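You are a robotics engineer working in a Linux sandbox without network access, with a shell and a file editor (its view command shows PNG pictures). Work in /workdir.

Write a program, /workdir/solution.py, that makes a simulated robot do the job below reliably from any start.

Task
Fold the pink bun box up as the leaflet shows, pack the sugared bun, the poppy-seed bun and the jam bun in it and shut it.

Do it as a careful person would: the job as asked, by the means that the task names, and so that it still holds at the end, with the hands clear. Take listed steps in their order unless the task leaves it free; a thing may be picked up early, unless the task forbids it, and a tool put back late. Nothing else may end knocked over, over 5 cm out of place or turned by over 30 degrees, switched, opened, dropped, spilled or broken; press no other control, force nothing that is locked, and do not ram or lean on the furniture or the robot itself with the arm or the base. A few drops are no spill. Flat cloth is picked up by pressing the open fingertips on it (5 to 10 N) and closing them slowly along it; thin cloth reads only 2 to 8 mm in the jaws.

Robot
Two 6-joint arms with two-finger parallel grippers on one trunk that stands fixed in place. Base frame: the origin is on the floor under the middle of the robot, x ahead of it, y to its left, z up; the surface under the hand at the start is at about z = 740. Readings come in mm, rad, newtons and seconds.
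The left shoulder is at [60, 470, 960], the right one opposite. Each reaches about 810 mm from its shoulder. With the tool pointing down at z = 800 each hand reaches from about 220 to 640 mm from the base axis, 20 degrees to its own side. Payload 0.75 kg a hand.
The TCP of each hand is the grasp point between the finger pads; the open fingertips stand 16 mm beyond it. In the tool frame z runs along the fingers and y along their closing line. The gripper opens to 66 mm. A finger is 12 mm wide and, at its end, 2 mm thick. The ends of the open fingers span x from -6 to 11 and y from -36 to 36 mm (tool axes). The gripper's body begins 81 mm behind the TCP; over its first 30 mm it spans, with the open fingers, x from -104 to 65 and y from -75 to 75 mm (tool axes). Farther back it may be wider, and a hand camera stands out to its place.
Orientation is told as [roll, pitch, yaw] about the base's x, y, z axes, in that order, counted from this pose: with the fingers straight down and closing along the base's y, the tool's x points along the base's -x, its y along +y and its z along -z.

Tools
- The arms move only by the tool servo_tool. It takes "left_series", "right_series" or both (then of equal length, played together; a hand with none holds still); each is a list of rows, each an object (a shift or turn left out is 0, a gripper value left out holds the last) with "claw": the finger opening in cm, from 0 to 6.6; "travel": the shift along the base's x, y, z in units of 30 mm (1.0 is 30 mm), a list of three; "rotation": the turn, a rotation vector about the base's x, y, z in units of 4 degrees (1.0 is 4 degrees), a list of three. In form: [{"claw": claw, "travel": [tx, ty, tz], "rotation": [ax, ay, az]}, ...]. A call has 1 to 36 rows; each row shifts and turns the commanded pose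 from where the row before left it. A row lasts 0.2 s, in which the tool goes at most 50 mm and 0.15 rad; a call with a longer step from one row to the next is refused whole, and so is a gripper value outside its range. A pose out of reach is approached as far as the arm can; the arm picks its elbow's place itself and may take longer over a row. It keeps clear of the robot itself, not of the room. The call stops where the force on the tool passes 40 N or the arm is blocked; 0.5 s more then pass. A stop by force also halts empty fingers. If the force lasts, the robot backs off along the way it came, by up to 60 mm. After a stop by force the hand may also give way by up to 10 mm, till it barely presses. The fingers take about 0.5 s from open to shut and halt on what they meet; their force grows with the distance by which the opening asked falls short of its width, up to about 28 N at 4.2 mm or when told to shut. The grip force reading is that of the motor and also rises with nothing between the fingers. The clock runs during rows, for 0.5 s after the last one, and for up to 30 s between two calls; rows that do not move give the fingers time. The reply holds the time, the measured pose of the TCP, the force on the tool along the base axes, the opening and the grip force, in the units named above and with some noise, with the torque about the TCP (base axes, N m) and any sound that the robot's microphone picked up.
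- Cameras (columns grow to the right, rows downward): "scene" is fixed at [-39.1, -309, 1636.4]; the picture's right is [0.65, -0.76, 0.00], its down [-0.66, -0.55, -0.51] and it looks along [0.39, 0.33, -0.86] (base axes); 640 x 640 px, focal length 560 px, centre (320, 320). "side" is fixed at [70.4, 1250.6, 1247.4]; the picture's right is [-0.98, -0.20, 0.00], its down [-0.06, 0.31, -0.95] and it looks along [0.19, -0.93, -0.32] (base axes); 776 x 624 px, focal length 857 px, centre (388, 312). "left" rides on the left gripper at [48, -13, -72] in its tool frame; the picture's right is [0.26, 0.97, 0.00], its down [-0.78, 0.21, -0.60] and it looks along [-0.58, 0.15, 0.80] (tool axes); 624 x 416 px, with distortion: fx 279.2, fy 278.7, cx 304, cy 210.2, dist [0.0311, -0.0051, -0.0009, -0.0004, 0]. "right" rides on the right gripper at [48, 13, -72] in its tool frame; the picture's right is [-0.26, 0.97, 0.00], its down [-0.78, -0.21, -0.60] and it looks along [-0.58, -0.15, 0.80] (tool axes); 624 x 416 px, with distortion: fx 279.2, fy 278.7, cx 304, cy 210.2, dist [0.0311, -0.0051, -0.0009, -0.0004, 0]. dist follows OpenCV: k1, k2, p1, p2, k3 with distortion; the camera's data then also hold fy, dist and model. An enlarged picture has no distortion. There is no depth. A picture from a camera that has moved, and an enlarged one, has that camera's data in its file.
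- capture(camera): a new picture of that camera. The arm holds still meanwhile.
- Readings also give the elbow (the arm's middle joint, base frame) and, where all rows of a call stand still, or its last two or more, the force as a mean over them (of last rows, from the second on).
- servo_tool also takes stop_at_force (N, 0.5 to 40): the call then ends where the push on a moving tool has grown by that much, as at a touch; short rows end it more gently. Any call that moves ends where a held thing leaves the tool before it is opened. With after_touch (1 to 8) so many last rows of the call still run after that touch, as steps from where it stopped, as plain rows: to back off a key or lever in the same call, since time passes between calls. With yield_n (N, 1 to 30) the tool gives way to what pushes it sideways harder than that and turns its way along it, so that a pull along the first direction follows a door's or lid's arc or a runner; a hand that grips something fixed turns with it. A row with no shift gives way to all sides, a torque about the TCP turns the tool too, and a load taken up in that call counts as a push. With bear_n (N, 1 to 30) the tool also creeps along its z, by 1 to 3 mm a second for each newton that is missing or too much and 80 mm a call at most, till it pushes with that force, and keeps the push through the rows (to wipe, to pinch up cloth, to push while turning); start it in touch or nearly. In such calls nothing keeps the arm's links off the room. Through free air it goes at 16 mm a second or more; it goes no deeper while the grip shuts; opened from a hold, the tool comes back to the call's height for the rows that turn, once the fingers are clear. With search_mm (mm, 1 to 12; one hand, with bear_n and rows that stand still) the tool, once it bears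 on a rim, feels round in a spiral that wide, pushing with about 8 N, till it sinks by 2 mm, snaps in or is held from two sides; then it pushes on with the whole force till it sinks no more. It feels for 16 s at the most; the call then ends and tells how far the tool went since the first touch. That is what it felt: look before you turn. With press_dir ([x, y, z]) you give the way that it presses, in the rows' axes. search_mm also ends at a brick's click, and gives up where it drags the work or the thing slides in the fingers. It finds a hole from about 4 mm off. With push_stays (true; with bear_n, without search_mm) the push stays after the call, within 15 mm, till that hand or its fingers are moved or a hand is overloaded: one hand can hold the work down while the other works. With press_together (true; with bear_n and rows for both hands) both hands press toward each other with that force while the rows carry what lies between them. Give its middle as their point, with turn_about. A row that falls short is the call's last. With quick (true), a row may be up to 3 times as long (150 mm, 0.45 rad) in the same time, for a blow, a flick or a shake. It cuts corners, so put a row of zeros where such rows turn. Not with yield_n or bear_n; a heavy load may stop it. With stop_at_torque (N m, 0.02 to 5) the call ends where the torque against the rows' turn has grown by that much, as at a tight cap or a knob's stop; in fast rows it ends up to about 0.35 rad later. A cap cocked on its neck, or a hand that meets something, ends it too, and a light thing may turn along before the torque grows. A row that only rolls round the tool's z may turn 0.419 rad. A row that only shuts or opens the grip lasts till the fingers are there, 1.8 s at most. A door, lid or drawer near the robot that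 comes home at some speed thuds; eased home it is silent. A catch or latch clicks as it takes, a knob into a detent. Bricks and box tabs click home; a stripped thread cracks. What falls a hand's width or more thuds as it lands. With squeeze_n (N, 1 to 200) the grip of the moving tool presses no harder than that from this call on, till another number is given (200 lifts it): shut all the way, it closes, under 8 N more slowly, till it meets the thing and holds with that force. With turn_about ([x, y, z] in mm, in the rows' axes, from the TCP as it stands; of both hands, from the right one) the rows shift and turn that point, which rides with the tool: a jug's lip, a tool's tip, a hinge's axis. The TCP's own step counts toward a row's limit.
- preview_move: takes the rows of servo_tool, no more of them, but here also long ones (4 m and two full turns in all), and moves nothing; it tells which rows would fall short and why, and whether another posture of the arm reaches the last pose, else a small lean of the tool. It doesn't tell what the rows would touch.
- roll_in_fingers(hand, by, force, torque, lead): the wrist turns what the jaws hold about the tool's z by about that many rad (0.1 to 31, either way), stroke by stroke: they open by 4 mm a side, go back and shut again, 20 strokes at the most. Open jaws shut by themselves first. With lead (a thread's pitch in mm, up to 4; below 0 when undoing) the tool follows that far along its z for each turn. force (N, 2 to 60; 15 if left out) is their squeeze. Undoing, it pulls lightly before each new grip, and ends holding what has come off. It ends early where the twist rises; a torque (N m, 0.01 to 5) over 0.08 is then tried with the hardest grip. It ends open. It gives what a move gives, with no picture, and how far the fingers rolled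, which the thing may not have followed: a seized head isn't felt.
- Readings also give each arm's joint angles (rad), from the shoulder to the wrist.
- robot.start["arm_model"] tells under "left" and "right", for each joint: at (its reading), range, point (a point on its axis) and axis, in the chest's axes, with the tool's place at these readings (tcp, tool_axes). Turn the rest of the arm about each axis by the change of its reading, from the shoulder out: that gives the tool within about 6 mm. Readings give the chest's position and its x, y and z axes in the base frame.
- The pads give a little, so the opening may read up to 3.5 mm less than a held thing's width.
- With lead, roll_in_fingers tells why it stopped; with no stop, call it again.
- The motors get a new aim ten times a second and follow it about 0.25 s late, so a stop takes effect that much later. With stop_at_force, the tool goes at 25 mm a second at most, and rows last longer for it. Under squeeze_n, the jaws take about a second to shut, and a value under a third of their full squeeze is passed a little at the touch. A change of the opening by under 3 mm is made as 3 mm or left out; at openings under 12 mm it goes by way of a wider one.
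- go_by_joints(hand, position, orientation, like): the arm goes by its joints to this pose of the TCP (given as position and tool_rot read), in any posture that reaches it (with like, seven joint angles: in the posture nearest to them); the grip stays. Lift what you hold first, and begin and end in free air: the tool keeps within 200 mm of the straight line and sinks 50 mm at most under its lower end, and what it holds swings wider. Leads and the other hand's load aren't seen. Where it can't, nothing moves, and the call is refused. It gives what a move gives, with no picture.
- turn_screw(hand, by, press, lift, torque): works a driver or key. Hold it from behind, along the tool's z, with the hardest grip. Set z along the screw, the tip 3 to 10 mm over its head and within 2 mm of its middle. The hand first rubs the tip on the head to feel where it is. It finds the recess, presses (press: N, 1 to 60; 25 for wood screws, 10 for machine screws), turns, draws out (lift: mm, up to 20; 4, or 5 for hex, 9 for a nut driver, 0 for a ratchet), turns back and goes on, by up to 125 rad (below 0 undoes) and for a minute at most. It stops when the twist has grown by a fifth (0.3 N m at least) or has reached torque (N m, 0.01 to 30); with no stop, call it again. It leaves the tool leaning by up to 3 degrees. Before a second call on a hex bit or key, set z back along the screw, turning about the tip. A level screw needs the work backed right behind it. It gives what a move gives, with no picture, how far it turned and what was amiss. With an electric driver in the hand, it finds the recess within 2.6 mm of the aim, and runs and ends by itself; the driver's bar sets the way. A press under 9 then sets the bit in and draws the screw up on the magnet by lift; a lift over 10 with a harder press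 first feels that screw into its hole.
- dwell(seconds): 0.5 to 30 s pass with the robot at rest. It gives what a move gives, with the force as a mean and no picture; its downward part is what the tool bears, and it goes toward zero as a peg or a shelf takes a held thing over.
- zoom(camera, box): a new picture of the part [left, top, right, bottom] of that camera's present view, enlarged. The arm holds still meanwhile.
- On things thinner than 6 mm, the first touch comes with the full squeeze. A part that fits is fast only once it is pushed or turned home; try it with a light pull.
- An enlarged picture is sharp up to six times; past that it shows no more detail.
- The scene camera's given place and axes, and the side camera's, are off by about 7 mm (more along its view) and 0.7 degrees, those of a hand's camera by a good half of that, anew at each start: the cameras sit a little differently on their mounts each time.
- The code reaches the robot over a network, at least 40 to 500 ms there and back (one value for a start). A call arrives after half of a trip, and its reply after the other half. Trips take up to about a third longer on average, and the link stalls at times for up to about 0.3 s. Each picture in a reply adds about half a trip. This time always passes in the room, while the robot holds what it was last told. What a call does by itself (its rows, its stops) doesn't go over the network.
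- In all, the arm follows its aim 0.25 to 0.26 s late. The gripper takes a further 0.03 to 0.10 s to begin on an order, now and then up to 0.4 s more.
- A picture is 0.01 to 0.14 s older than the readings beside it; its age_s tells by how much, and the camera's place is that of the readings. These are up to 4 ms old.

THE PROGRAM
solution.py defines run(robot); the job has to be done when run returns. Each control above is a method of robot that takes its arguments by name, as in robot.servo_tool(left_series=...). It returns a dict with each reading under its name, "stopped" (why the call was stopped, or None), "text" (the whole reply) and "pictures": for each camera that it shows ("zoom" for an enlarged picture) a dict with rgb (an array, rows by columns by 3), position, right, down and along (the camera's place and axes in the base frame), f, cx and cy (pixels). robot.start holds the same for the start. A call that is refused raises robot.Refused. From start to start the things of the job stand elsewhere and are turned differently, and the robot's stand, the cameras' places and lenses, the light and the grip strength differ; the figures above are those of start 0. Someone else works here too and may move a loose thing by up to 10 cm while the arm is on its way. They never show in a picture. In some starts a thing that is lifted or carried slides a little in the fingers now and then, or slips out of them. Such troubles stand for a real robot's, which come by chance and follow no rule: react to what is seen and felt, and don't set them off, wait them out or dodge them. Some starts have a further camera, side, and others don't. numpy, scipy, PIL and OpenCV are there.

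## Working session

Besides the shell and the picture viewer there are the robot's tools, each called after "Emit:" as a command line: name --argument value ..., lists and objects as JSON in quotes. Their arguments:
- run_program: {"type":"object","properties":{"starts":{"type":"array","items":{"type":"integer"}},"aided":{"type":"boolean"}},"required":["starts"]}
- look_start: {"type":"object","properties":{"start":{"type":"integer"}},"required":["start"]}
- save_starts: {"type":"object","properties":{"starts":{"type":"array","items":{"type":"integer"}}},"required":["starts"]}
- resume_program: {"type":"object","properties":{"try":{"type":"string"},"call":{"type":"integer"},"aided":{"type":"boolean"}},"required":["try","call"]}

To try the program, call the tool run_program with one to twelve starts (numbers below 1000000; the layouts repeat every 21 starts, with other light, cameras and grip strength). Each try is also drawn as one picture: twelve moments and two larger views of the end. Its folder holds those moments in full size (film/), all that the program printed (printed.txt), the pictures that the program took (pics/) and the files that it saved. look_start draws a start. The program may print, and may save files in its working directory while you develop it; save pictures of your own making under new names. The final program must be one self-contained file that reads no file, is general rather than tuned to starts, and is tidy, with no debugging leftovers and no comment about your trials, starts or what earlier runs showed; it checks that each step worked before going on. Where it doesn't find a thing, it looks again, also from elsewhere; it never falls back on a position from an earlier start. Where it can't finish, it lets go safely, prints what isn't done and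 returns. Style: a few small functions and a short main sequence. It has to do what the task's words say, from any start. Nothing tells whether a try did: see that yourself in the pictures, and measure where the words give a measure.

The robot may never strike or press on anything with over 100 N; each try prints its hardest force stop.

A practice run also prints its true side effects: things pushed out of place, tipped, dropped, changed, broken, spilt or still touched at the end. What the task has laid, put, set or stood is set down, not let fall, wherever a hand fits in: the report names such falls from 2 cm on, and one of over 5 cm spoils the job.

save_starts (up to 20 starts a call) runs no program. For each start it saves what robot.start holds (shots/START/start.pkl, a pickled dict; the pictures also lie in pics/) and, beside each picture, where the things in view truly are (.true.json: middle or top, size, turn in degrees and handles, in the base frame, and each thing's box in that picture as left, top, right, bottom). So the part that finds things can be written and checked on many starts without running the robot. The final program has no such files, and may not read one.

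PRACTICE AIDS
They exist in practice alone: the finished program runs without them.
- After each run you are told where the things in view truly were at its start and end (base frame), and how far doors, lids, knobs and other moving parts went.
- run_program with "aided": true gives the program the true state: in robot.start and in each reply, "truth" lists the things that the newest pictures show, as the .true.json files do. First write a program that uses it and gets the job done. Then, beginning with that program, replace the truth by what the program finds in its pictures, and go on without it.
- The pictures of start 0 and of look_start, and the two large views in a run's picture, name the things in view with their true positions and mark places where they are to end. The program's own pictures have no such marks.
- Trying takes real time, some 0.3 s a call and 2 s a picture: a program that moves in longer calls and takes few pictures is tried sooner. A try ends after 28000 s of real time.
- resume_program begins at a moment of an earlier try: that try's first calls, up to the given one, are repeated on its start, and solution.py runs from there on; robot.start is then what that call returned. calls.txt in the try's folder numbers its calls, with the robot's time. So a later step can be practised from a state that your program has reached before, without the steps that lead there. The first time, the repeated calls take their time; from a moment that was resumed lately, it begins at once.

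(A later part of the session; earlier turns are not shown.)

```bash
cd /workdir; cat dev/eye.py; cat dev/dbg.py; cat dev/x0.py
```

```text
# ---------------------------------------------------------------- the box

# The blank's own frame: u runs from the front wall to the lid, v to the left.
# Each panel: parent, a point of its crease, the way it extends from there, and its outline (for v >= 0).
MIDDLE_PANELS = {
    'base': (None, (0, 0), (1, 0), [(53.5, 0), (53.5, 105.7), (-53.5, 105.7), (-53.5, 0)]),
    'front': ('base', (-53.5, 0), (-1, 0), [(-53.5, 0), (-53.5, 103.5), (-114.7, 103.5), (-114.7, 10.6), (-111, 9.9),
                                            (-107.3, 7.5), (-104.9, 4), (-104.1, 0)]),
    'back': ('base', (53.5, 0), (1, 0), [(115.4, 0), (115.4, 103.5), (53.5, 103.5), (53.5, 0)]),
    'lid': ('back', (115.4, 0), (1, 0), [(220, 0), (220, 98), (115.4, 98), (115.4, 0)]),
    'tuck': ('lid', (220, 0), (1, 0), [(276, 0), (276, 73), (274.4, 80.5), (269.5, 87), (262.5, 91.3), (255, 93),
                                       (220, 93), (220, 0)]),
}
SIDE_PANELS = {
    'wing': ('lid', 98, [(215, 98), (195.5, 150.6), (162.3, 150.6), (149, 142.6), (137.5, 133.5), (128.2, 123.5),
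                         (121.8, 113.5), (118.9, 106), (117, 98)]),
    'back ear': ('back', 103.5, [(113.4, 103.5), (112, 126.5), (97.5, 151.8), (61, 151.8), (55.3, 148.5), (55.3, 103.5)]),
    'front ear': ('front', 103.5, [(-55.3, 103.5), (-55.3, 148.5), (-61, 151.8), (-97.5, 151.8), (-112, 126.5),
                                   (-113.4, 103.5)]),
    'outer': ('base', 105.7, [(53.8, 105.7), (53.8, 167.8), (-53.8, 167.8), (-53.8, 105.7)]),
    'top': ('outer', 167.8, [(51, 167.8), (51, 172.9), (-51, 172.9), (-51, 167.8)]),
    'inner': ('top', 172.9, [(50.8, 172.9), (48, 231), (38, 231), (36.5, 232.8), (20, 232.8), (18, 231), (-18, 231),
                             (-20, 232.8), (-36.5, 232.8), (-38, 231), (-48, 231), (-50.8, 172.9)]),
}
SIDES = {'left': 1, 'right': -1}
CARD = 1.8


def panel_table():
    panels = {name: (parent, vec(*at, 0), vec(*out, 0), np.array(half + [(u, -v) for u, v in half[-2:0:-1]], float))
              for name, (parent, at, out, half) in MIDDLE_PANELS.items()}
    for side, s in SIDES.items():
        for name, (parent, v, outline) in SIDE_PANELS.items():
            parent = parent if parent in MIDDLE_PANELS else f'{side} {parent}'
            panels[f'{side} {name}'] = parent, vec(0, v * s, 0), vec(0, s, 0), (np.array(outline) * [1, s])[::s]
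    return panels


PANELS = panel_table()
NAMES = list(PANELS)
CREASES = NAMES[1:]


def outline_samples(spacing=4.0):
    """Points along all panels' outlines: their panel, place and outward direction."""
    samples = []
    for index, (_, _, _, outline) in enumerate(PANELS.values()):
        for a, b in zip(outline, np.roll(outline, -1, 0)):
            count = max(1, int(np.linalg.norm(b - a) / spacing))
            out = unit(vec(b[1] - a[1], a[0] - b[0], 0))
            samples += [(index, np.r_[a + (b - a) * (k + 0.5) / count, 0], out) for k in range(count)]
    return [np.array(column) for column in zip(*samples)]


def panel_masks():
    masks = np.zeros((len(PANELS), 600, 600), np.uint8)
    for mask, (_, _, _, outline) in zip(masks, PANELS.values()):
        cv2.fillPoly(mask, [np.round((outline + 300) * 8).astype(np.int32)], 1, shift=3)
    return masks.astype(bool)


EDGE_PANEL, EDGE_POINT, EDGE_OUT = outline_samples()
MASKS = panel_masks()


class Box:
    """The box at a place (x, y, heading) with its creases folded by the given angles."""

    def __init__(self, place, angles):
        self.place, self.angles = np.array(place, float), dict(angles)
        self.R, self.origin = about(UP, place[2]), vec(place[0], place[1], TABLE)
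        self.u, self.v = self.R[:, 0], self.R[:, 1]
        frames = {'base': (self.R, self.origin + UP * CARD / 2)}
        for name in CREASES:
            parent, at, out, _ = PANELS[name]
            turn, (R, p) = rotation(vec(out[1], -out[0], 0) * np.radians(self.angles[name])), frames[parent]
            frames[name] = R @ turn, p + R @ (at - turn @ at)
        self.turns, self.shifts = (np.array(column) for column in zip(*frames.values()))

    def at(self, u, v, height=0.0):
        return self.origin + self.R @ vec(u, v, height)

    def on(self, panel, u, v, off=0.0):
        index = NAMES.index(panel)
        return self.shifts[index] + self.turns[index] @ vec(u, v, off)

    def folded(self, angles):
        return Box(self.place, {**self.angles, **angles})

    def points(self, panels, flat):
        return np.einsum('nij,nj->ni', self.turns[panels], flat) + self.shifts[panels]

    def hits(self, eye, rays):
        """The nearest panel that each ray meets, or -1."""
        eyes, rays = np.einsum('kji,kj->ki', self.turns, eye - self.shifts), rays @ self.turns
        far = -eyes[:, None, 2] / np.where(np.abs(rays[..., 2]) > 1e-9, rays[..., 2], 1e-9)
        cell = np.clip(eyes[:, None, :2] + rays[..., :2] * far[..., None] + 300.5, 0, 599).astype(int)
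        far = np.where(MASKS[np.arange(len(PANELS))[:, None], cell[..., 1], cell[..., 0]] & (far > 0), far, np.inf)
        return np.where(np.isfinite(far.min(0)), far.argmin(0), -1)


# ---------------------------------------------------------------- seeing

class Picture:
    """A picture with its lens, the camera's place as told, and maps of what is pink and what is the robot."""

    def __init__(self, data, camera, arm=None):
        self.camera, self.rgb = camera, data['rgb']
        self.f, self.centre = vec(data['f'], data.get('fy', data['f'])), vec(data['cx'], data['cy'])
        self.dist = np.array(data.get('dist', [0] * 5), float)
        U, _, V = np.linalg.svd(np.array([data['right'], data['down'], data['along']]).T)
        self.told = np.array(data['position'], float), U @ V
        self.q, self.reading = (arm.q, arm.reading) if arm else (None, None)
        self.colour = cv2.GaussianBlur(self.rgb.astype(np.float32), (0, 0), 0.7)
        self.grey = self.colour.mean(2)
        self.pink = (self.colour[..., 0] - self.colour[..., 1]) / (self.grey + 15)
        dark = ((self.grey < 58) & (self.pink < 0.2)).astype(np.uint8)
        self.dark = cv2.dilate(cv2.morphologyEx(dark, cv2.MORPH_OPEN, np.ones((4, 4))), np.ones((3, 3)))

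    def project(self, points, view):
        d = (points - view[0]) @ view[1]
        x, y = np.moveaxis(d[..., :2] / np.maximum(d[..., 2:], 10), -1, 0)
        k1, k2, p1, p2, _ = self.dist
        r = np.minimum(x * x + y * y, 3)
        gain = 1 + k1 * r + k2 * r * r
        return self.centre + self.f * np.stack([x * gain + 2 * p1 * x * y + p2 * (r + 2 * x * x),
                                                y * gain + p1 * (r + 2 * y * y) + 2 * p2 * x * y], -1)

    def rays(self, pixels, view):
        K = np.array([[self.f[0], 0, self.centre[0]], [0, self.f[1], self.centre[1]], [0, 0, 1]])
        flat = cv2.undistortPoints(np.asarray(pixels, float).reshape(-1, 1, 2), K, self.dist)[:, 0]
        return unit(np.c_[flat, np.ones(len(flat))] @ view[1].T)

    def across(self, points, along, outward, view):
        """Where edge points show, and the outward normals of their edges in the picture."""
        pixels = self.project(points, view)
        normals = unit(self.project(points + along, view) - pixels)[:, ::-1] * [1, -1]
        return pixels, normals * np.sign(((self.project(points + outward, view) - pixels) * normals).sum(1))[:, None]

    def steps(self, image, pixels, normals, span):
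        """How much the image falls at each half pixel along the normals, and where the robot is in the way."""
        offsets = np.arange(-span - 3, span + 3.01, 0.5)
        where = np.moveaxis((pixels[:, None] + normals[:, None] * offsets[:, None])[..., ::-1], -1, 0)
        kernel = -np.exp(-(np.arange(-6, 7) / 3) ** 2 / 2) * np.arange(-6, 7)
        fall = cv2.filter2D(map_coordinates(image, where, order=1, mode='nearest'), -1, kernel[None] / kernel[:6].sum())
        hidden = cv2.dilate(map_coordinates(self.dark, where, order=0, cval=1), np.ones((1, 13)))
        return offsets[6:-6], fall[:, 6:-6], hidden[:, 6:-6] > 0


def strongest(offsets, strength):
    """The offset and height of each row's peak, the nearer ones preferred."""
    best = np.clip(np.argmax(strength * (1 - 0.5 * (offsets / offsets[-1]) ** 2), 1), 1, len(offsets) - 2)
    a, b, c = (strength[np.arange(len(best)), best + k] for k in (-1, 0, 1))
    return offsets[best] + 0.25 * np.clip((a - c) / np.minimum(a - 2 * b + c, -1e-6), -2, 2), b


def finger_edges(width):
    """Points on the edges of the two fingers in the tool's frame, with directions along and out of them."""
    edges = []
    for s in (1, -1):
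        inner, outer = vec(-1.07, s * width / 2, 16), vec(8.7, s * (width / 2 + 2.3), 16)
        edges += [(inner + vec(k, 0, 0), vec(1, 0, 0), vec(0, -s, 1)) for k in np.linspace(1.5, 8.3, 5)]
        for start, along, out in ((inner, vec(-0.359, s * 0.098, -1), vec(-1, -s, 0)),
                                  (outer, vec(0.201, s * 0.43, -1), vec(1, s * 0.3, 0))):
            edges += [(start + along * k, along, out) for k in np.linspace(2, 30, 10)]
    return [np.array(column) for column in zip(*edges)]


# One estimate holds the errors of both arms and the scene camera, the present picture's own error, and the box.
ERRORS = {'left': slice(0, 18), 'right': slice(18, 36), 'scene': slice(36, 42)}
SHAKE, PLACE, FOLDS = slice(42, 48), slice(48, 51), slice(51, 67)
ARM_DOUBT = [25] * 6 + [8, 8, 8, 4, 4, 4] + [5, 5, 5, 4, 4, 4]


class Eyes:
    """Keeps the estimate up to date from the edges seen in pictures."""

    def __init__(self, hands):
        self.hands, self.robot = hands, hands.robot
        self.x = np.zeros(67)
        self.P = np.diag(vec(*ARM_DOUBT, *ARM_DOUBT, 12, 12, 12, 8, 8, 12, *[1] * 6, 10, 10, 3, *[0.3] * 16) ** 2)

    @property
    def box(self):
        return self.box_of(self.x)

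    @staticmethod
    def box_of(x):
        return Box(x[PLACE], zip(CREASES, x[FOLDS]))

    def forget(self, part, doubt, value=None):
        self.P[part, :] = self.P[:, part] = 0
        index = np.arange(len(self.x))[part]
        self.P[index, index] = np.square(doubt)
        if value is not None:
            self.x[part] = value

    def expect(self, crease, angle, doubt):
        self.forget(FOLDS.start + CREASES.index(crease), doubt, angle)

    def loosen(self, shift, turn):
        self.P[PLACE, PLACE] += np.diag(vec(shift, shift, turn) ** 2)

    def shoot(self, camera):
        return Picture(self.robot.capture(camera=camera)['pictures'][camera], camera, self.hands.arms.get(camera))

    def view(self, picture, x=None, mount_only=False):
        """The true place and axes of the picture's camera."""
        x = self.x if x is None else x
        error, (p, R) = x[ERRORS[picture.camera]].reshape(-1, 6), picture.told
        own = error[-1] + (0 if mount_only else x[SHAKE])
        p, R = p + R @ own[3:], R @ rotation(own[:3] / 1000)
        if picture.q is None or mount_only:
            return p, R
        shift, turn = self.hands.arms[picture.camera].correction(picture.q, error)
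        return picture.reading[0] + shift + turn @ (p - picture.reading[0]), turn @ R

    def fit(self, match, free, spans):
        """Bring the estimate into line with matched edges. Gives it, its covariance and the remaining misses."""
        x, free = self.x.copy(), np.concatenate([np.arange(len(self.x))[part] for part in free])
        for span in spans:
            misses = match(x, span)
            miss, J = misses(x), []
            for i in free:
                J.append((misses(x + 0.1 * (np.arange(len(x)) == i)) - miss) / 0.1)
            J, noise = np.array(J).T, 0.6 + span / 4
            target, step = J @ (x - self.x)[free] - miss, (x - self.x)[free]
            for _ in range(6):
                weight = 1 / (noise ** 2 + (target - J @ step) ** 2 * 2) / 2
                H = J.T @ (J * weight[:, None])
                gain = self.P[:, free] @ np.linalg.inv(np.eye(len(free)) + H @ self.P[np.ix_(free, free)])
                x = self.x + gain @ (J.T @ (weight * target))
                step = (x - self.x)[free]
        P = self.P - gain @ H @ self.P[free]
        return x, (P + P.T) / 2, target - J @ step

    def adopt(self, x, P):
        self.x, self.P = x, P
        for name, arm in self.hands.arms.items():
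            arm.error = x[ERRORS[name]].reshape(3, 6)

    def find_fingers(self, picture, width):
        """The outline of the fingers tells how the camera sits on the hand."""
        p, R = picture.reading
        points, along, out = (column @ R.T for column in finger_edges(width))

        def match(x, span):
            pixels, normals = picture.across(points + p, along, out, self.view(picture, x, True))
            offsets, fall, _ = picture.steps(np.minimum(picture.grey, 150), pixels, normals, span)
            found, height = strongest(offsets, -fall)
            seen, targets = height > 8, pixels + normals * found[:, None]
            return lambda y: ((picture.project(points + p, self.view(picture, y, True)) - targets) * normals).sum(1)[seen]

        mount = ERRORS[picture.camera].stop
        x, P, miss = self.fit(match, [slice(mount - 6, mount)], (30, 20, 10, 5, 3, 3))
        if (np.abs(miss) < 1).sum() < 30:
            return False
        self.adopt(x, P)
        return True

    def outline(self, picture, x):
        """The box's edge points that stand against the background, on whichever face lies outermost."""
        box, view = self.box_of(x), self.view(picture, x)
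        turns = box.turns[EDGE_PANEL]
        points, out = box.points(EDGE_PANEL, EDGE_POINT), np.einsum('nij,nj->ni', turns, EDGE_OUT)
        pixels, normals = picture.across(points, np.cross(turns[..., 2], out), out, view)
        face = np.sign(((picture.project(points + turns[..., 2], view) - pixels) * normals).sum(1))
        keep = np.flatnonzero(((pixels > 0) & (pixels < picture.grey.shape[::-1])).all(1) & ((points - view[0]) @ view[1][:, 2] > 30))
        if len(keep):
            margin = (1.5 + 1.5 * picture.f[0] / np.linalg.norm(points - view[0], axis=1))[keep, None] * normals[keep]
            inside, beyond = (box.hits(view[0], picture.rays(pixels[keep] + k * margin, view)) for k in (-1, 1))
            keep = keep[(inside == EDGE_PANEL[keep]) & (beyond < 0)]
        flat = EDGE_POINT[keep] + face[keep, None] * UP * CARD / 2
        return EDGE_PANEL[keep], flat, picture.project(box.points(EDGE_PANEL[keep], flat), view), normals[keep]

    def track(self, picture, spans=(24, 16, 10, 6, 3, 3)):
        """Fit the box's outline. Tells whether enough of it was found where it should be."""
        self.forget(SHAKE, vec(1.5, 1.5, 1.5, 0.4, 0.4, 0.4), 0)
        self.shown = 0

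        def match(x, span):
            panels, flat, pixels, normals = self.outline(picture, x)
            if not len(panels):
                return lambda y: np.zeros(1)
            offsets, fall, hidden = picture.steps(picture.pink, pixels, normals, span)
            found, height = strongest(offsets, fall * ~hidden)
            free = ~hidden[:, len(offsets) // 2]
            seen, self.shown = free & (height > 0.08), free.sum()
            panels, flat, targets, normals = panels[seen], flat[seen], (pixels + normals * found[:, None])[seen], normals[seen]
            return lambda y: ((picture.project(self.box_of(y).points(panels, flat), self.view(picture, y)) - targets) * normals).sum(1)

        x, P, miss = self.fit(match, [ERRORS[picture.camera], SHAKE, PLACE, FOLDS], spans)
        self.good = (np.abs(miss) < 1.5).sum()
        if self.good < max(30, 0.6 * self.shown):
            return False
        self.adopt(x, P)
        return True

    def search(self, pictures, reach, turn):
        """Try the box, folded as it is, at all places within reach of the estimate, and keep the best."""
        box, probes = self.box, []
        for picture in pictures:
            view = self.view(picture)
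            points = np.vstack([box.points(EDGE_PANEL, EDGE_POINT + EDGE_OUT * k)[::7] for k in (-14, 14)])
            points = points[points[:, 2] > TABLE - 2]
            pink = np.where(picture.dark, 0, np.where(picture.pink > 0.13, 1, -1))
            expected = np.where(box.hits(view[0], points - view[0]) >= 0, 1, -1)
            probes.append((picture, view, (points - box.origin) @ box.R, expected, np.pad(pink, 1)))
        best = box.place
        for reach, step, turn, notch in ((reach, 16, turn, 8), (16, 4, 8, 2)):
            shifts = np.mgrid[-reach:reach + 1:step, -reach:reach + 1:step, 0:1].reshape(3, -1).T + vec(*best[:2], TABLE)
            scores = {}
            for heading in best[2] + np.arange(-turn, turn + 1, notch):
                score = 0
                for picture, view, points, expected, pink in probes:
                    pixels = picture.project(shifts[:, None] + points @ about(UP, heading).T, view)
                    cell = np.clip(pixels + 1.5, 0, vec(*pink.shape[::-1]) - 1).astype(int)
                    seen = pink[cell[..., 1], cell[..., 0]]
                    score = score + (seen + 0.5 * np.abs(seen)) @ expected
                scores[(*shifts[score.argmax(), :2], heading)] = score.max()
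            best = vec(*max(scores, key=scores.get))
        self.forget(PLACE, vec(12, 12, 4), best)


# ---------------------------------------------------------------- dev only
import pickle, time
from PIL import Image
np.set_printoptions(precision=1, suppress=True, linewidth=220)
LOG = open('log.txt', 'w')
def log(*a): print(*a, file=LOG, flush=True)
QUIET = ('.png', 'stops so far', 'stopped in row', 'taken', 'joints allow', 'of its own')
SHORT = {'front wall': 'front', 'back wall': 'back', 'tuck flap': 'tuck'}
class Spy:
    """Wraps the robot, keeps the truth."""
    def __init__(s, robot):
        s._r = robot; s.start = robot.start; s.Refused = robot.Refused; s.truth = {}; s.n = 0; s.calls = 0; s.t = 0; s.fresh = []; s.note(robot.start)
    def note(s, r):
        s.t = r.get('time', s.t)
        if 'truth' in r: s.fresh = []
        for t in r.get('truth', []):
            k = t['name'].replace('pink bun box', '').strip() or 'box'
            k = SHORT.get(k, k).replace('outer wall', 'outer').replace('wall top', 'top').replace('inner wall', 'inner').replace('lid wing', 'wing')
            s.truth[k] = t; s.fresh.append(k)
        for l in r.get('text', '').split('\n'):
            if l.strip() and not l.startswith(('left_', 'right_', 'time', 'chest', 'truth', '[', '{')) and not any(w in l for w in QUIET): log('  TEXT', s.t, l[:300])
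        if r.get('stopped'): log('  STOP', s.t, str(r['stopped'])[:150])
        if 'left_position' in r: s.last = r
        return r
    def __getattr__(s, k):
        def f(**kw):
            s.calls += 1
            return s.note(getattr(s._r, k)(**kw))
        return f
    def folds(s):
        b = s.truth.get('box')
        if not b: return ''
        ab = lambda k: ''.join(w[0] for w in k.split()) if ' ' in k else k
        return f"{b['centre']} {b['yaw'] + 90:.0f} t{b['tilt']} " + ' '.join(f"{ab(k)}{'' if k in s.fresh else '?'}={s.truth[k]['now']:.0f}" for k in CREASES if k in s.truth and abs(s.truth[k]['now']) > 0.6)
    def save(s, name, rgb):
        s.n += 1; Image.fromarray(rgb).save(f'v{s.n:02d}_{name}.png')
    def snap(s, name, p=None, half=200, cam='side'):
        c = s.start['pictures'].get(cam) if 'pictures' in s.start else None
        if c is None:
            if not hasattr(s, '_' + cam) or callable(getattr(s, '_' + cam)): s.__dict__['_' + cam] = s.capture(camera=cam)['pictures'][cam]
            c = s.__dict__['_' + cam]
        d = np.array(p) - c['position']; z = d @ c['along']; k = half * c['f'] / z; Hh, W = c['rgb'].shape[:2]
        u, v = c['cx'] + c['f'] * (d @ c['right']) / z, c['cy'] + c['f'] * (d @ c['down']) / z
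        b = [int(max(0, u - k)), int(max(0, v - k * .75)), int(min(W, u + k)), int(min(Hh, v + k * .75))]
        s.save(name, s.zoom(camera=cam, box=b)['pictures']['zoom']['rgb'])
def overlay(E, pic):
    im = pic.rgb.copy(); box = E.box; view = E.view(pic)
    for i, (_, _, _, o) in enumerate(PANELS.values()):
        P = box.points(np.full(len(o), i), np.c_[o, np.zeros(len(o))])
        if ((P - view[0]) @ view[1][:, 2]).min() > 20: cv2.polylines(im, [np.round(pic.project(P, view) * 8).astype(np.int32)], True, (0, 255, 255), 1, cv2.LINE_AA, 3)
    return im
def st(H, E, tag, *hs):
    b = E.box; out = []
    for h in hs:
        a = H.arms[h]; p = a.pose()
        out.append(f"{h[0]} tip{(p.tip - b.origin) @ b.R} off{(p.tip - a.goal.tip) @ b.R} F{a.force @ b.R} w{a.width}")
    log(f'{tag} t={H.robot.t:.0f}', *out, '|', H.robot.folds())


def aim(fingers, closing):
    """The tool's axes for fingers that point one way and close along another."""
    z = unit(np.array(fingers, float))
    y = unit(closing - z * (closing @ z))
    return np.array([np.cross(y, z), y, z]).T


def survey(H, E):
    """Look at the flat blank from several sides with each hand, to learn where the hands truly are."""
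    for k, (u, v, height, swing, lean) in enumerate(((-90, 0, 170, 0, 10), (-40, 90, 110, -50, 0), (-60, -60, 90, 40, 25),
                                                    (-110, 20, 60, 0, 0), (60, 40, 130, -15, -15))):
        for name, arm in H.arms.items():
            box = E.box
            spot = box.at(u, v * arm.side, height)
            for back in range(0, 400, 20):
                out = unit((spot - arm.shoulder) * [1, 1, 0])
                R = rotation(np.cross(out, UP) * np.radians(lean + min(back / 4, 20))) @ about_z(swing * arm.side * 0.7 - 25 * arm.side) @ DOWNWARD
                pose = Pose(spot - out * back, R, 66)
                try:
                    arm.joints_for(pose.moved(out * 15), arm.q)
                    break
                except Trouble:
                    pass
            other = 'left' if name == 'right' else 'right'
            if name == 'left' or True:
                paths = {name: pose}
                yield name, pose


def start_up(robot):
    robot = Spy(robot); H = Hands(robot); E = Eyes(H)
    pics = [Picture(robot.start['pictures'][c], c, H.arms.get(c)) for c in ('left', 'right', 'scene')]
    for p in pics[:2]: E.find_fingers(p, 66)
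    E.x[PLACE] = [380, 150, 0]; E.search(pics, 256, 64)
    for p in pics: E.track(p)
    park = {n: Pose(vec(260, 400 * a.side, 1050), DOWNWARD, 66) for n, a in H.arms.items()}
    for n in park: H.place(n, park[n])
    views = list(survey(H, E))
    for n in ('left', 'right'):
        for name, pose in views:
            if name != n: continue
            H.move({n: pose}, step=45, turn=8)
            x0 = H.arms[n].pose().tip - E.box.origin
            pic = E.shoot(n); ok = E.track(pic)
            if not ok: log('cal', n, ok, E.good, E.shown, H.arms[n].pose().tip - E.box.origin - x0, 'off', H.arms[n].pose().tip - pose.tip)
        H.move({n: park[n]}, step=45, turn=8)
    log('box', E.box.place, robot.folds())
    return robot, H, E, park


def drag(H, E, name, place, u=0, v=50, push=5):
    b = E.box; to = Box(place, b.angles)
    g = lambda b, h, p=0: Pose(b.at(u, v, CARD + h), aim(-UP, b.R[:, 1]), 66, -UP * p)
    H.settle({name: [g(b, 60), g(b, 6)]})
    H.move({name: g(b, 0, push)}, step=3); st(H, E, 'press', name)
    H.move({name: [g(Box(b.place + (to.place - b.place) * k / 6, b.angles), 0, push) for k in range(1, 7)]}, step=8, turn=2); st(H, E, 'dragged', name)
    H.move({name: [g(to, 10), g(to, 110)]})
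    E.forget(PLACE, vec(6, 6, 3), place); log(E.track(E.shoot(name)), E.box.place, H.robot.folds())


def natural(arm, fingers, closing, tip):
    """Of the two ways round, the one with the wrist nearest its middle."""
    best = None
    for s in (1, -1):
        R = aim(fingers, closing * s)
        try:
            q = arm.joints_for(Pose(tip, R), vec(0, 0, 1.5, 0, 1.5, 0))
        except Trouble:
            continue
        cost = abs(q[3]) + abs(q[5])
        if best is None or cost < best[0]: best = cost, R
    if best is None: raise Trouble('no way round')
    return best[1]


def hold(H, E, name, u, v, tilt=35, push=10):
    arm = H.arms[name]; p = E.box.at(u, v, CARD); out = unit((p - arm.shoulder) * [1, 1, 0])
    R = natural(arm, out * np.sin(np.radians(tilt)) - UP * np.cos(np.radians(tilt)), np.cross(UP, out), p)
    P = Pose(p + UP * 4.9 * np.sin(np.radians(tilt)), R, 60)
    H.settle({name: [P.moved(UP * 70 - out * 40), P.moved(UP * 6)]})
    H.move({name: P.moved(push=-UP * push)}, step=3); st(H, E, 'hold', name)
    return P


def sind(a): return np.sin(np.radians(a))
def cosd(a): return np.cos(np.radians(a))
def turn(axis, a): return rotation(axis * np.radians(a))


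def pinch(H, E, name, hinge, out, length, top, push=14, squeeze=6, gap=2.5, sign=None, rise=0):
    L = H.arms[name]; robot = H.robot
    ax = np.cross(out, UP); R0 = natural(L, -UP, out, hinge + out * length) if sign is None else aim(-UP, out * sign)
    inner = hinge + out * (length + gap - 66) + UP * CARD
    def at(a, w, push=0, claw=66):
        R = turn(ax, a); return Pose(inner + R @ (out * w / 2), R @ R0, claw, -UP * push)
    H.settle({name: [at(-1.4, 66).moved(UP * 70), at(-1.4, 66).moved(UP * 5)]})
    H.move({name: at(-1.4, 66, push)}, step=2); st(H, E, 'down', name)
    H.take(robot.servo_tool(**{name + '_series': [{'claw': 0}] * 2}, squeeze_n=squeeze)); st(H, E, 'shut', name); L.goal.claw = 0
    H.move({name: [at(a, 63, push, 0) for a in np.linspace(0, top, 5)[1:]]}, turn=6); robot.capture(camera='scene'); st(H, E, f'a{top}', name)
    robot.snap('p', hinge + UP * 40, 170)
    H.take(robot.servo_tool(**{name + '_series': [{'claw': 6.6}] * 2}, squeeze_n=200)); L.goal.claw = 66
    H.move({name: [L.goal.moved(UP * 3), L.goal.moved(-L.goal.R[:, 2] * 80)]}); st(H, E, 'free', name)
```

```bash
cd /workdir; cat dev/geo.py; cat dev/d1.py; ls start0/pics; cat start0/pics/000_scene.true.json 2>/dev/null | head -100
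```

```text
"""Offline clearance tool."""
from scipy.spatial import ConvexHull
def hand_parts(w, side):
    P = {}
    for s, n in ((1, 'f+'), (-1, 'f-')):
        pts = []
        for d, x0, x1, y0, y1 in ((0, -4.9, 4.9, 0, 2.3), (50, -23, 15, 4.9, 24), (66, -34, 24, 6.5, 26.5)):
            pts += [(x, s * (w / 2 + y), -d) for x in (x0, x1) for y in (y0, y1)]
        P[n] = pts
        P['c' + n[1]] = [(x, s * (w / 2 + y), -d) for x in (-32, 22) for y in (7, 27) for d in (66, 87)]
    B = lambda x, y, d: [(a, b, -c) for a in x for b in y for c in d]
    P['rail'] = B((-32, 22), (-78, 78), (86, 115)); P['cam'] = B((33, 57), (-13 * side - 13, -13 * side + 13), (82, 107))
    P['motor'] = B((-50, 8), (-24, 24), (100, 150)); P['brk'] = B((-80, -45), (-15, 15), (120, 150))
    P['d405'] = [(x, y, -d) for x, d in ((-116, 108), (-80, 128), (-96, 156), (-135, 138)) for y in (-26, 26)]
    P['wrist'] = B((-48, 20), (-32, 32), (150, 240))
    return {k: np.array(v, float) for k, v in P.items()}
def surface(pts, n=5):
    h = ConvexHull(pts); out = []
    for t in pts[h.simplices]:
        out += [(t[0] * i + t[1] * j + t[2] * (n - i - j)) / n for i in range(n + 1) for j in range(n + 1 - i)]
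    return np.array(out)
_g = np.mgrid[-290:290:3, -290:290:3].reshape(2, -1).T
_fine = outline_samples(1.5)
CLOUD_PANEL = np.concatenate([np.full(MASKS[i][_g[:, 1] + 300, _g[:, 0] + 300].sum(), i) for i in range(len(PANELS))] + [_fine[0]])
CLOUD = np.vstack([np.c_[_g, _g[:, 0] * 0][MASKS[i][_g[:, 1] + 300, _g[:, 0] + 300]] for i in range(len(PANELS))] + [_fine[1]]).astype(float)
def short(k): return ''.join(w[0] for w in k.split()) if ' ' in k else k
def gaps(pose, box, side=1, limit=6, other=None, skip=()):
    out = {}; C = (box.points(CLOUD_PANEL, CLOUD) - pose.tip) @ pose.R
    if other is not None: O = (np.vstack([surface(p) for p in hand_parts(other.claw, -side).values()]) @ other.R.T + other.tip - pose.tip) @ pose.R
    for n, pts in hand_parts(pose.claw, side).items():
        eq = ConvexHull(pts).equations; d = (C @ eq[:, :3].T + eq[:, 3]).max(1) - 0.9
        for i in np.unique(CLOUD_PANEL[d < limit]): out[f'{n}/{short(NAMES[i])}'] = d[CLOUD_PANEL == i].min()
        W = pts @ pose.R.T + pose.tip
        if W[:, 2].min() - TABLE < limit: out[n + '/table'] = W[:, 2].min() - TABLE
        S = surface(pts) @ pose.R.T + pose.tip; g = np.maximum(S[:, 0] - 152, S[:, 2] - 882).min()
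        if g < limit + 10: out[n + '/STAND'] = g
        if other is not None:
            g = (O @ eq[:, :3].T + eq[:, 3]).max(1).min()
            if g < limit + 20: out[n + '/HAND'] = g
    return {k: round(float(v)) for k, v in out.items() if not any(k.startswith(s) for s in skip)}
def draw(items, out='pics/a.png', views=((200, 25), (270, 5)), size=330, k=0.75):
    cols = []
    for box, poses in items:
        col = []
        for az, el in views:
            f = -vec(cosd(az) * cosd(el), sind(az) * cosd(el), sind(el)); r = unit(np.cross(f, UP)); dn = np.cross(f, r)
            c = box.at(0, 0, 70) * .5 + poses[0][0].tip * .5 + UP * 20; polys = []
            for i, (_, _, _, o) in enumerate(PANELS.values()): polys.append((box.points(np.full(len(o), i), np.c_[o, o[:, 0] * 0]), (230, 150, 170)))
            for pose, side in poses:
                for pts in hand_parts(pose.claw, side).values():
                    W = pts @ pose.R.T + pose.tip
                    polys += [(W[t], (110, 110, 120)) for t in ConvexHull(pts).simplices]
            im = np.full((size, size, 3), 255, np.uint8); Z = np.full((size, size), 1e9); yy, xx = np.mgrid[:size, :size]
            for P, colr in polys:
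                q = np.c_[(P - c) @ r * k + size / 2, (P - c) @ dn * k + size / 2]; z = (P - c) @ f
                m = cv2.fillPoly(np.zeros((size, size), np.uint8), [np.round(q).astype(np.int32)], 1) > 0
                co = np.linalg.lstsq(np.c_[q, np.ones(len(q))], z, rcond=None)[0]; zz = np.clip(co[0] * xx + co[1] * yy + co[2], z.min(), z.max()); m &= zz < Z
                nrm = np.linalg.svd(P - P.mean(0))[2][2]; Z[m] = zz[m]; im[m] = np.array(colr) * (.55 + .45 * abs(nrm @ unit(vec(.3, .5, .8))))
            col.append(im)
        cols.append(np.vstack(col))
    cv2.imwrite(out, np.hstack(cols)[..., ::-1])
class Fake:
    start = {}
def arms():
    import pickle; st = pickle.load(open('shots/14/start.pkl', 'rb')); return {n: Arm(n, st) for n in SIDES}
def reach(arm, poses):
    q = vec(0, 0, 1.5, 0, 1.5, 0); out = []
    for p in poses:
        try: q = arm.joints_for(p, q); out.append(np.degrees(q).round().astype(int)[2:].tolist())
        except Trouble as e: out.append('far' if 'reach' in str(e) else 'joint')
    return out
for f in ('core','eye','geo'): exec(open(f'dev/{f}.py').read())
A=arms();flat=dict.fromkeys(CREASES,0)
def fork(b,th,r,v,psi,off,roll,w):
    d=between(b.u,UP,th);n=between(UP,-b.u,th)
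    back=between(between(b.v,d,psi),n,off)
    R=aim(-back,between(UP,-b.u,roll))
    if R[:,0]@d>0: R=R@np.diag([-1,-1,1])
    y=R[:,1]*np.sign(R[:,1]@n)
    return Pose(b.at(53.5,v,.9)+d*r-n*0.9+y*w/2,R,w)
items=[]
for y0 in (60,220):
  b0=Box((350,y0,0),{**flat,'front':88})
  hold=Pose(b0.at(3,-88,4),aim(between(-UP,b0.v,28),-b0.u),45)
  P=[]
  for th,ear,a in ((0,12,(36,160,0,33,0,66)),(3,28,(42,104,0,33,0,66)),(15,25,(45,92,5,26,12,66)),(35,15,(48,92,15,14,35,66)),(55,5,(48,92,25,3,55,50)),(60,0,(48,92,25,0,60,2)),(90,0,(48,92,25,0,90,2)),(120,0,(50,92,27,0,120,2)),(135,0,(52,92,30,0,135,2)),(145,0,(52,92,32,0,145,2))):
    b=b0.folded({'back':th,'left back ear':ear});p=fork(b,th,*a);P.append(p)
    if y0==60:
        print(th,gaps(p,b,1,other=hold if th<=60 else None),'| hold',gaps(hold,b,-1,skip=('f+/b','f-/b','f+/t','f-/t')) if th<=60 else '')
        if th in (3,35,60,135): items.append((b,[(p,1)]+[(hold,-1)]*(th<=60)))
  print(reach(A['left'],P),reach(A['right'],[hold]))
draw(items,views=((200,25),(100,15)),size=380)
000_left.json
000_left.png
000_right.json
000_right.png
000_scene.json
000_scene.png
000_side.json
000_side.png
```

View /workdir/start0/pics/000_scene.png

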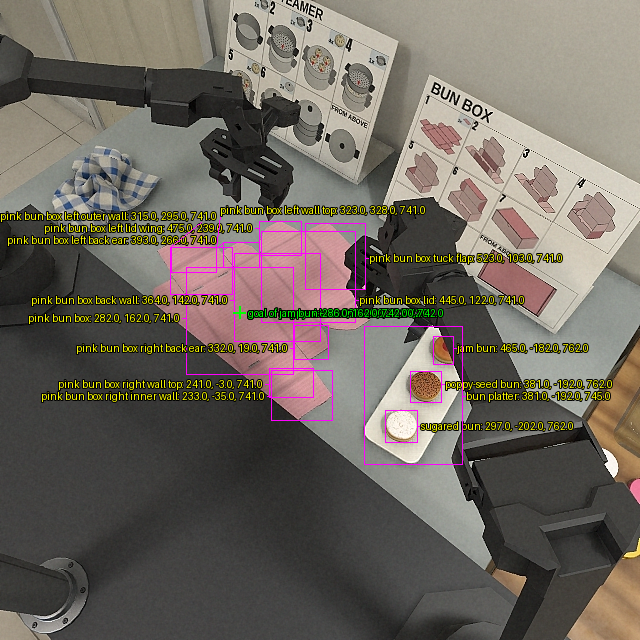

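View /workdir/start0/pics/000_side.png

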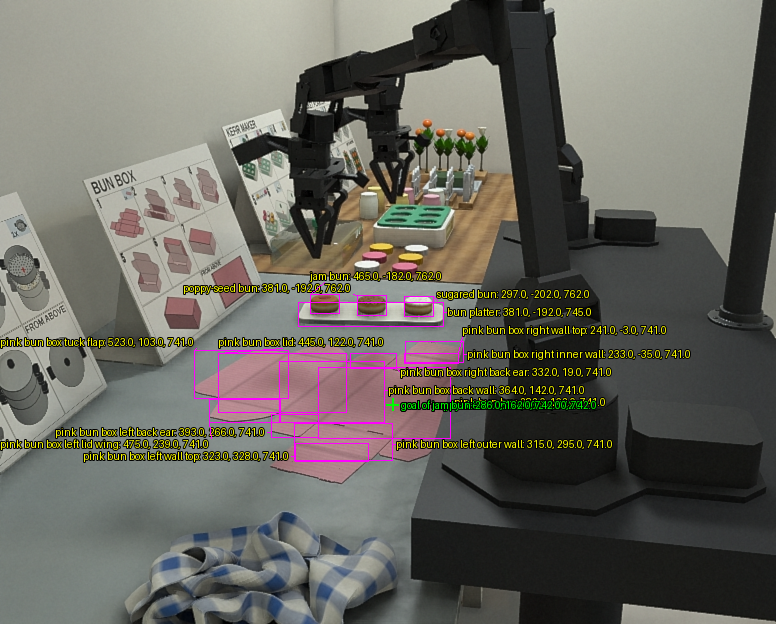

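```bash
cd /workdir; ls runs/017_start14 runs/016_start14; cat dev/e10.py; cat runs/017_start14/log.txt; cat runs/017_start14/printed.txt | tail -40; python3 - <<'E'
import json
t=json.load(open('shots/14/pics/000_scene.true.json')) if __import__('os').path.exists('shots/14/pics/000_scene.true.json') else None
print(json.dumps(t)[:3500])
E
ls shots/14/pics
```

```text
runs/016_start14:
calls.txt
film
film.png
log.txt
pics
printed.txt
solution.py
v01_p.png
v02_h.png
v03_s.png

runs/017_start14:
calls.txt
film
film.png
log.txt
pics
printed.txt
solution.py
v01_s.png
def run(robot):
    robot, H, E, park = start_up(robot); drag(H, E, 'left', (385, 110, 2), push=9); b = E.box; L = H.arms['left']
    U, V = b.R[:, 0], b.R[:, 1]
    def through(hinge, out, length, tops, z=9):
        R = natural(L, -UP, out, hinge + out * length)
        def at(a, push=0):
            x = length * cosd(a) - .098 * (length * sind(a) - z) if a < 84 else z * cosd(a) / sind(a)
            return Pose(hinge + out * (x + 1 - 33) + UP * z, R, 66, -out * push)
        H.move({'left': [L.goal.moved(out * 25), at(0).moved(out * 3)]}); robot.capture(camera='scene')
        for top, wait in tops:
            H.move({'left': at(top, 1)}, step=5); st(H, E, f'to{top}', 'left')
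            if wait: H.take(robot.dwell(seconds=wait))
            H.move({'left': at(0).moved(out * 3)}, step=20); st(H, E, f'  rel {wait}', 'left')
        H.take(robot.dwell(seconds=20)); st(H, E, f'  wait', 'left')
        H.move({'left': L.goal.moved(UP * 90)})
    def lift(hinge, out, length, P, lean, top, step):
        n = -out * np.cos(np.radians(lean)) + UP * np.sin(np.radians(lean))
        R = natural(L, -out * np.sin(np.radians(lean)) - UP * np.cos(np.radians(lean)), n, hinge + out * length)
        def at(a, gap=0, push=0, down=0):
            d = out * np.cos(np.radians(a)) + UP * np.sin(np.radians(a))
            return Pose(hinge + d * (length + gap) + n * 33, R, 66, -d * push - UP * down)
        H.settle({'left': [at(0, 5).moved(UP * 60), at(0, 4).moved(UP * 5)]})
        H.move({'left': [at(0, 3, down=4), at(0, 0, 3, down=4), at(0, 0, P, down=3)]}, step=2); robot.capture(camera='left'); st(H, E, 'push', 'left')
        for a in (35, top):
            H.move({'left': at(a, 0, P)}, step=step); st(H, E, f'a{a}', 'left')
    P0 = hold(H, E, 'right', 20, -72, push=14)
    lift(b.at(79, 103.5), V, 48.3, 6, 2, 70, 12)
    through(b.at(79, 103.5, 1), V, 48.3, ((70, 0), (70, 20), (90, 0), (90, 0), (110, 0), (130, 0), (150, 0), (150, 20), (165, 0)))
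    robot.snap('s', b.at(0, 0, 60), 260)
box [320.6  95.8   8.3] [319.0, 96.0, 741.0] 8 t0 
press t=46 l tip[-1.6 51.6  1.5] off[-1.6  1.6 -0.3] F[-0.5  2.   9.5] w65.4 | [319.0, 96.0, 741.0] 8 t0 
dragged t=49 l tip[61.8 47.7  1.1] off[-9.5 -6.7 -0.7] F[-1.7 -3.1  7.4] w66.0 | [373.0, 99.0, 741.0] 3 t0 
True [377.6 102.4   3. ] [374.0, 100.0, 741.0] 3 t0 
hold t=62 r tip[ 19.5 -72.4   4.2] off[-0.5 -0.4 -0.4] F[-1.5 -1.8 14.6] w60.0 | [375.0, 101.0, 741.0] 3 t0 
push t=67 l tip[ 78.3 119.4   0.3] off[-0.7  0.6 -0.9] F[-2.4  8.   1. ] w66.0 | [375.0, 101.0, 741.0] 3 t0 
a35 t=69 l tip[ 78.9 111.3  27.2] off[-0.1  1.2 -1.7] F[-2.4  7.4  2. ] w66.0 | [375.0, 101.0, 741.0] 3 t0 lbe=33
a70 t=71 l tip[80.3 91.5 44.8] off[ 1.3  4.4 -1.7] F[0.4 4.1 5.1] w66.0 | [376.0, 101.0, 741.0] 2 t0 lbe=64
to70 t=75 l tip[78.2 82.9  9.4] off[-0.8 -1.6 -0.6] F[-1.3  1.8 -1.4] w66.0 | [376.0, 101.0, 741.0] 2 t0 lbe=71
  rel 0 t=77 l tip[ 80.5 124.    8.1] off[ 1.5  0.4 -1.9] F[ 0.   0.3 -1.3] w66.0 | [376.0, 101.0, 741.0] 2 t0 lbe=34
to70 t=79 l tip[78.2 83.2  9.3] off[-0.8 -1.2 -0.7] F[ 0.1  1.4 -0.8] w66.0 | [376.0, 101.0, 741.0] 2 t0 lbe=70
  rel 20 t=101 l tip[ 80.6 125.5   9.2] off[ 1.6  1.8 -0.8] F[ 0.5 -0.4 -1.5] w66.0 | [376.0, 101.0, 741.0] 2 t0 lbe=40
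to90 t=104 l tip[78.7 70.6  8.3] off[-0.3 -0.9 -1.7] F[ 2.4 -1.4 -0.1] w66.0 | [376.0, 101.0, 741.0] 2 t0 lbe=87
  rel 0 t=106 l tip[ 79.3 124.2   8.3] off[ 0.3  0.5 -1.7] F[-0.8  0.3 -0.1] w66.0 | [376.0, 101.0, 741.0] 2 t0 lbe=44
to90 t=109 l tip[78.7 70.4  7.9] off[-0.3 -1.1 -2.1] F[-0.4  1.6  0. ] w66.0 | [376.0, 101.0, 741.0] 2 t0 lbe=88
  rel 0 t=111 l tip[ 79.6 122.9   7.6] off[ 0.6 -0.8 -2.4] F[-1.7  0.4 -0.1] w66.0 | [376.0, 101.0, 741.0] 2 t0 lbe=46
to110 t=114 l tip[79.5 69.5  6.7] off[ 0.5  1.3 -3.3] F[ 4.3 -0.6  0.2] w66.0 | [377.0, 101.0, 741.0] 2 t0 lbe=93
  rel 0 t=116 l tip[ 78.  123.9   8.1] off[-1.   0.2 -1.9] F[0.  0.3 0.2] w66.0 | [377.0, 101.0, 741.0] 2 t0 lbe=48
to130 t=119 l tip[79.7 66.4  6.7] off[ 0.7  2.5 -3.3] F[-0.3  2.7  1.6] w66.0 | [377.0, 101.0, 741.0] 2 t0 lbe=115
  rel 0 t=121 l tip[ 78.3 122.5   6.3] off[-0.7 -1.2 -3.7] F[-1.2  1.8 -1.9] w66.0 | [377.0, 101.0, 741.0] 2 t0 lbe=56
to150 t=124 l tip[80.7 56.4  6.4] off[ 1.7  0.5 -3.6] F[ 3.7 -1.7 -1. ] w66.0 | [377.0, 100.0, 741.0] 2 t0 lbe=156
  rel 0 t=126 l tip[ 78.6 123.8   6.8] off[-0.4  0.1 -3.2] F[-2.2  1.7 -1.2] w66.0 | [377.0, 100.0, 741.0] 2 t0 lbe=79
to150 t=130 l tip[78.8 56.   8. ] off[-0.2  0.1 -2. ] F[-3.7  4.6  0.5] w66.0 | [377.0, 100.0, 741.0] 2 t0 lbe=152
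  rel 20 t=152 l tip[ 78.4 124.1   6.6] off[-0.6  0.4 -3.4] F[-1.4  0.4 -0.9] w66.0 | [377.0, 100.0, 741.0] 2 t0 lbe=88
to165 t=157 l tip[77.5 35.6  7.1] off[-1.5 -2.3 -2.9] F[-0.2  0.5 -0.8] w66.0 | [377.0, 100.0, 741.0] 2 t0 lbe=170
  rel 0 t=159 l tip[ 78.7 121.7   5.3] off[-0.3 -2.  -4.7] F[-1.2 -1.1 -1.2] w66.0 | [377.0, 100.0, 741.0] 2 t0 lbe=95
  wait t=180 l tip[ 79.2 121.7   6.4] off[ 0.2 -2.  -3.6] F[ 0.5 -0.6 -0.8] w66.0 | [377.0, 100.0, 741.0] 2 t0 lbe=95
{"time_s": 0.0, "things": [{"name": "pink bun box", "centre": [319.0, 96.0, 741.0], "size": [211.0, 107.0, 2.0], "yaw": -82.0, "tilt": 0, "foot_top_z": [740.0, 742.0], "box": [356, 357, 436, 473]}, {"name": "sugared bun", "centre": [524.0, -184.0, 762.0], "size": [51.0, 50.0, 24.0], "yaw": 21.0, "tilt": 0, "foot_top_z": [750.0, 774.0], "box": [282, 254, 309, 279]}, {"name": "pink bun box inside", "top": [323.0, 96.0, 742.0], "size": [172.0, 81.0], "yaw": -82.0}, {"name": "poppy-seed bun", "centre": [554.0, -263.0, 762.0], "size": [51.0, 50.0, 24.0], "yaw": 91.0, "tilt": 0, "foot_top_z": [750.0, 774.0], "box": [274, 226, 300, 250]}, {"name": "jam bun", "centre": [584.0, -342.0, 762.0], "size": [51.0, 50.0, 24.0], "yaw": 161.0, "tilt": 0, "foot_top_z": [750.0, 774.0], "box": [267, 201, 292, 223]}, {"name": "pink bun box back wall", "centre": [402.0, 108.0, 741.0], "moves": "turns", "axis": [0.14, -0.99, 0.0], "pivot": [372.0, 103.0, 741.0], "now": -0.0, "shut_open": [90.0, 0.0], "box": [318, 358, 361, 471]}, {"name": "bun platter", "centre": [554.0, -263.0, 745.0], "size": [104.0, 260.0, 10.0], "yaw": -159.0, "tilt": 0, "foot_top_z": [740.0, 750.0], "box": [254, 202, 325, 293]}, {"name": "pink bun box front wall", "centre": [235.0, 84.0, 741.0], "moves": "turns", "axis": [-0.14, 0.99, 0.0], "pivot": [266.0, 88.0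, 741.0], "now": 0.0, "shut_open": [90.0, 0.0], "box": [421, 359, 478, 473]}, {"name": "pink bun box left outer wall", "centre": [299.0, 232.0, 741.0], "moves": "turns", "axis": [0.99, 0.14, 0.0], "pivot": [304.0, 201.0, 741.0], "now": -0.0, "shut_open": [90.0, 0.0], "box": [361, 472, 442, 515]}, {"name": "pink bun box left back ear", "centre": [383.0, 233.0, 741.0], "handles": [[376.0, 250.0, 741.0]], "moves": "turns", "axis": [0.99, 0.14, 0.0], "pivot": [388.0, 210.0, 741.0], "now": 0.0, "shut_open": [90.0, 0.0], "box": [320, 470, 361, 504]}, {"name": "pink bun box right outer wall", "centre": [338.0, -40.0, 741.0], "moves": "turns", "axis": [-0.99, -0.14, 0.0], "pivot": [333.0, -9.0, 741.0], "now": -0.0, "shut_open": [90.0, 0.0], "box": [355, 329, 421, 358]}, {"name": "pink bun box right back ear", "centre": [418.0, -18.0, 741.0], "handles": [[417.0, -36.0, 741.0]], "moves": "turns", "axis": [-0.99, -0.14, 0.0], "pivot": [417.0, 5.0, 741.0], "now": 0.0, "shut_open": [90.0, 0.0], "box": [321, 335, 355, 358]}, {"name": "pink bun box lid", "centre": [485.0, 119.0, 741.0], "moves": "turns", "axis": [0.14, -0.99, 0.0], "pivot": [433.0, 112.0, 741.0], "now": -0.0, "shut_open": [90.0, 0.0], "box": [246, 360, 320, 467]}, {"name": "pink bun box left front ear", "centre": [219.0, 210.0, 741.0], "handles": [[220.0, 228.0, 741.0]], "moves": "turns", "axis": [0.99, 0.14, 0.0], "pivot": [220.0, 186.0, 741.0], "now": -0.0, "shut_open": [90.0, 0.0], "box": [437, 471, 479, 505]}, {"name": "pink bun box left wall top", "centre": [295.0, 264.0, 741.0], "moves": "turns", "axis": [0.99, 0.14, 0.0], "pivot": [295.0, 262.0, 741.0], "now": 0.0, "shut_open": [90.0, 0.0], "box": [365, 513, 440, 517]}, {"name": "pink bun box right front ear", "centre": [254.0, -41.0, 741.0], "handles": [[261.0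, -59.0, 741.0]], "moves": "turns", "axis": [-0.99, -0.14, 0.0], "pivot": [249.0, -18.0, 741.0], "now": -0.0, "shut_open": [90.0, 0.0], "box": [419, 336, 456, 359]}]}
000_left.json
000_left.png
000_left.true.json
000_right.json
000_right.png
000_right.true.json
000_scene.json
000_scene.png
000_scene.true.json
000_side.json
000_side.png
000_side.true.json
```

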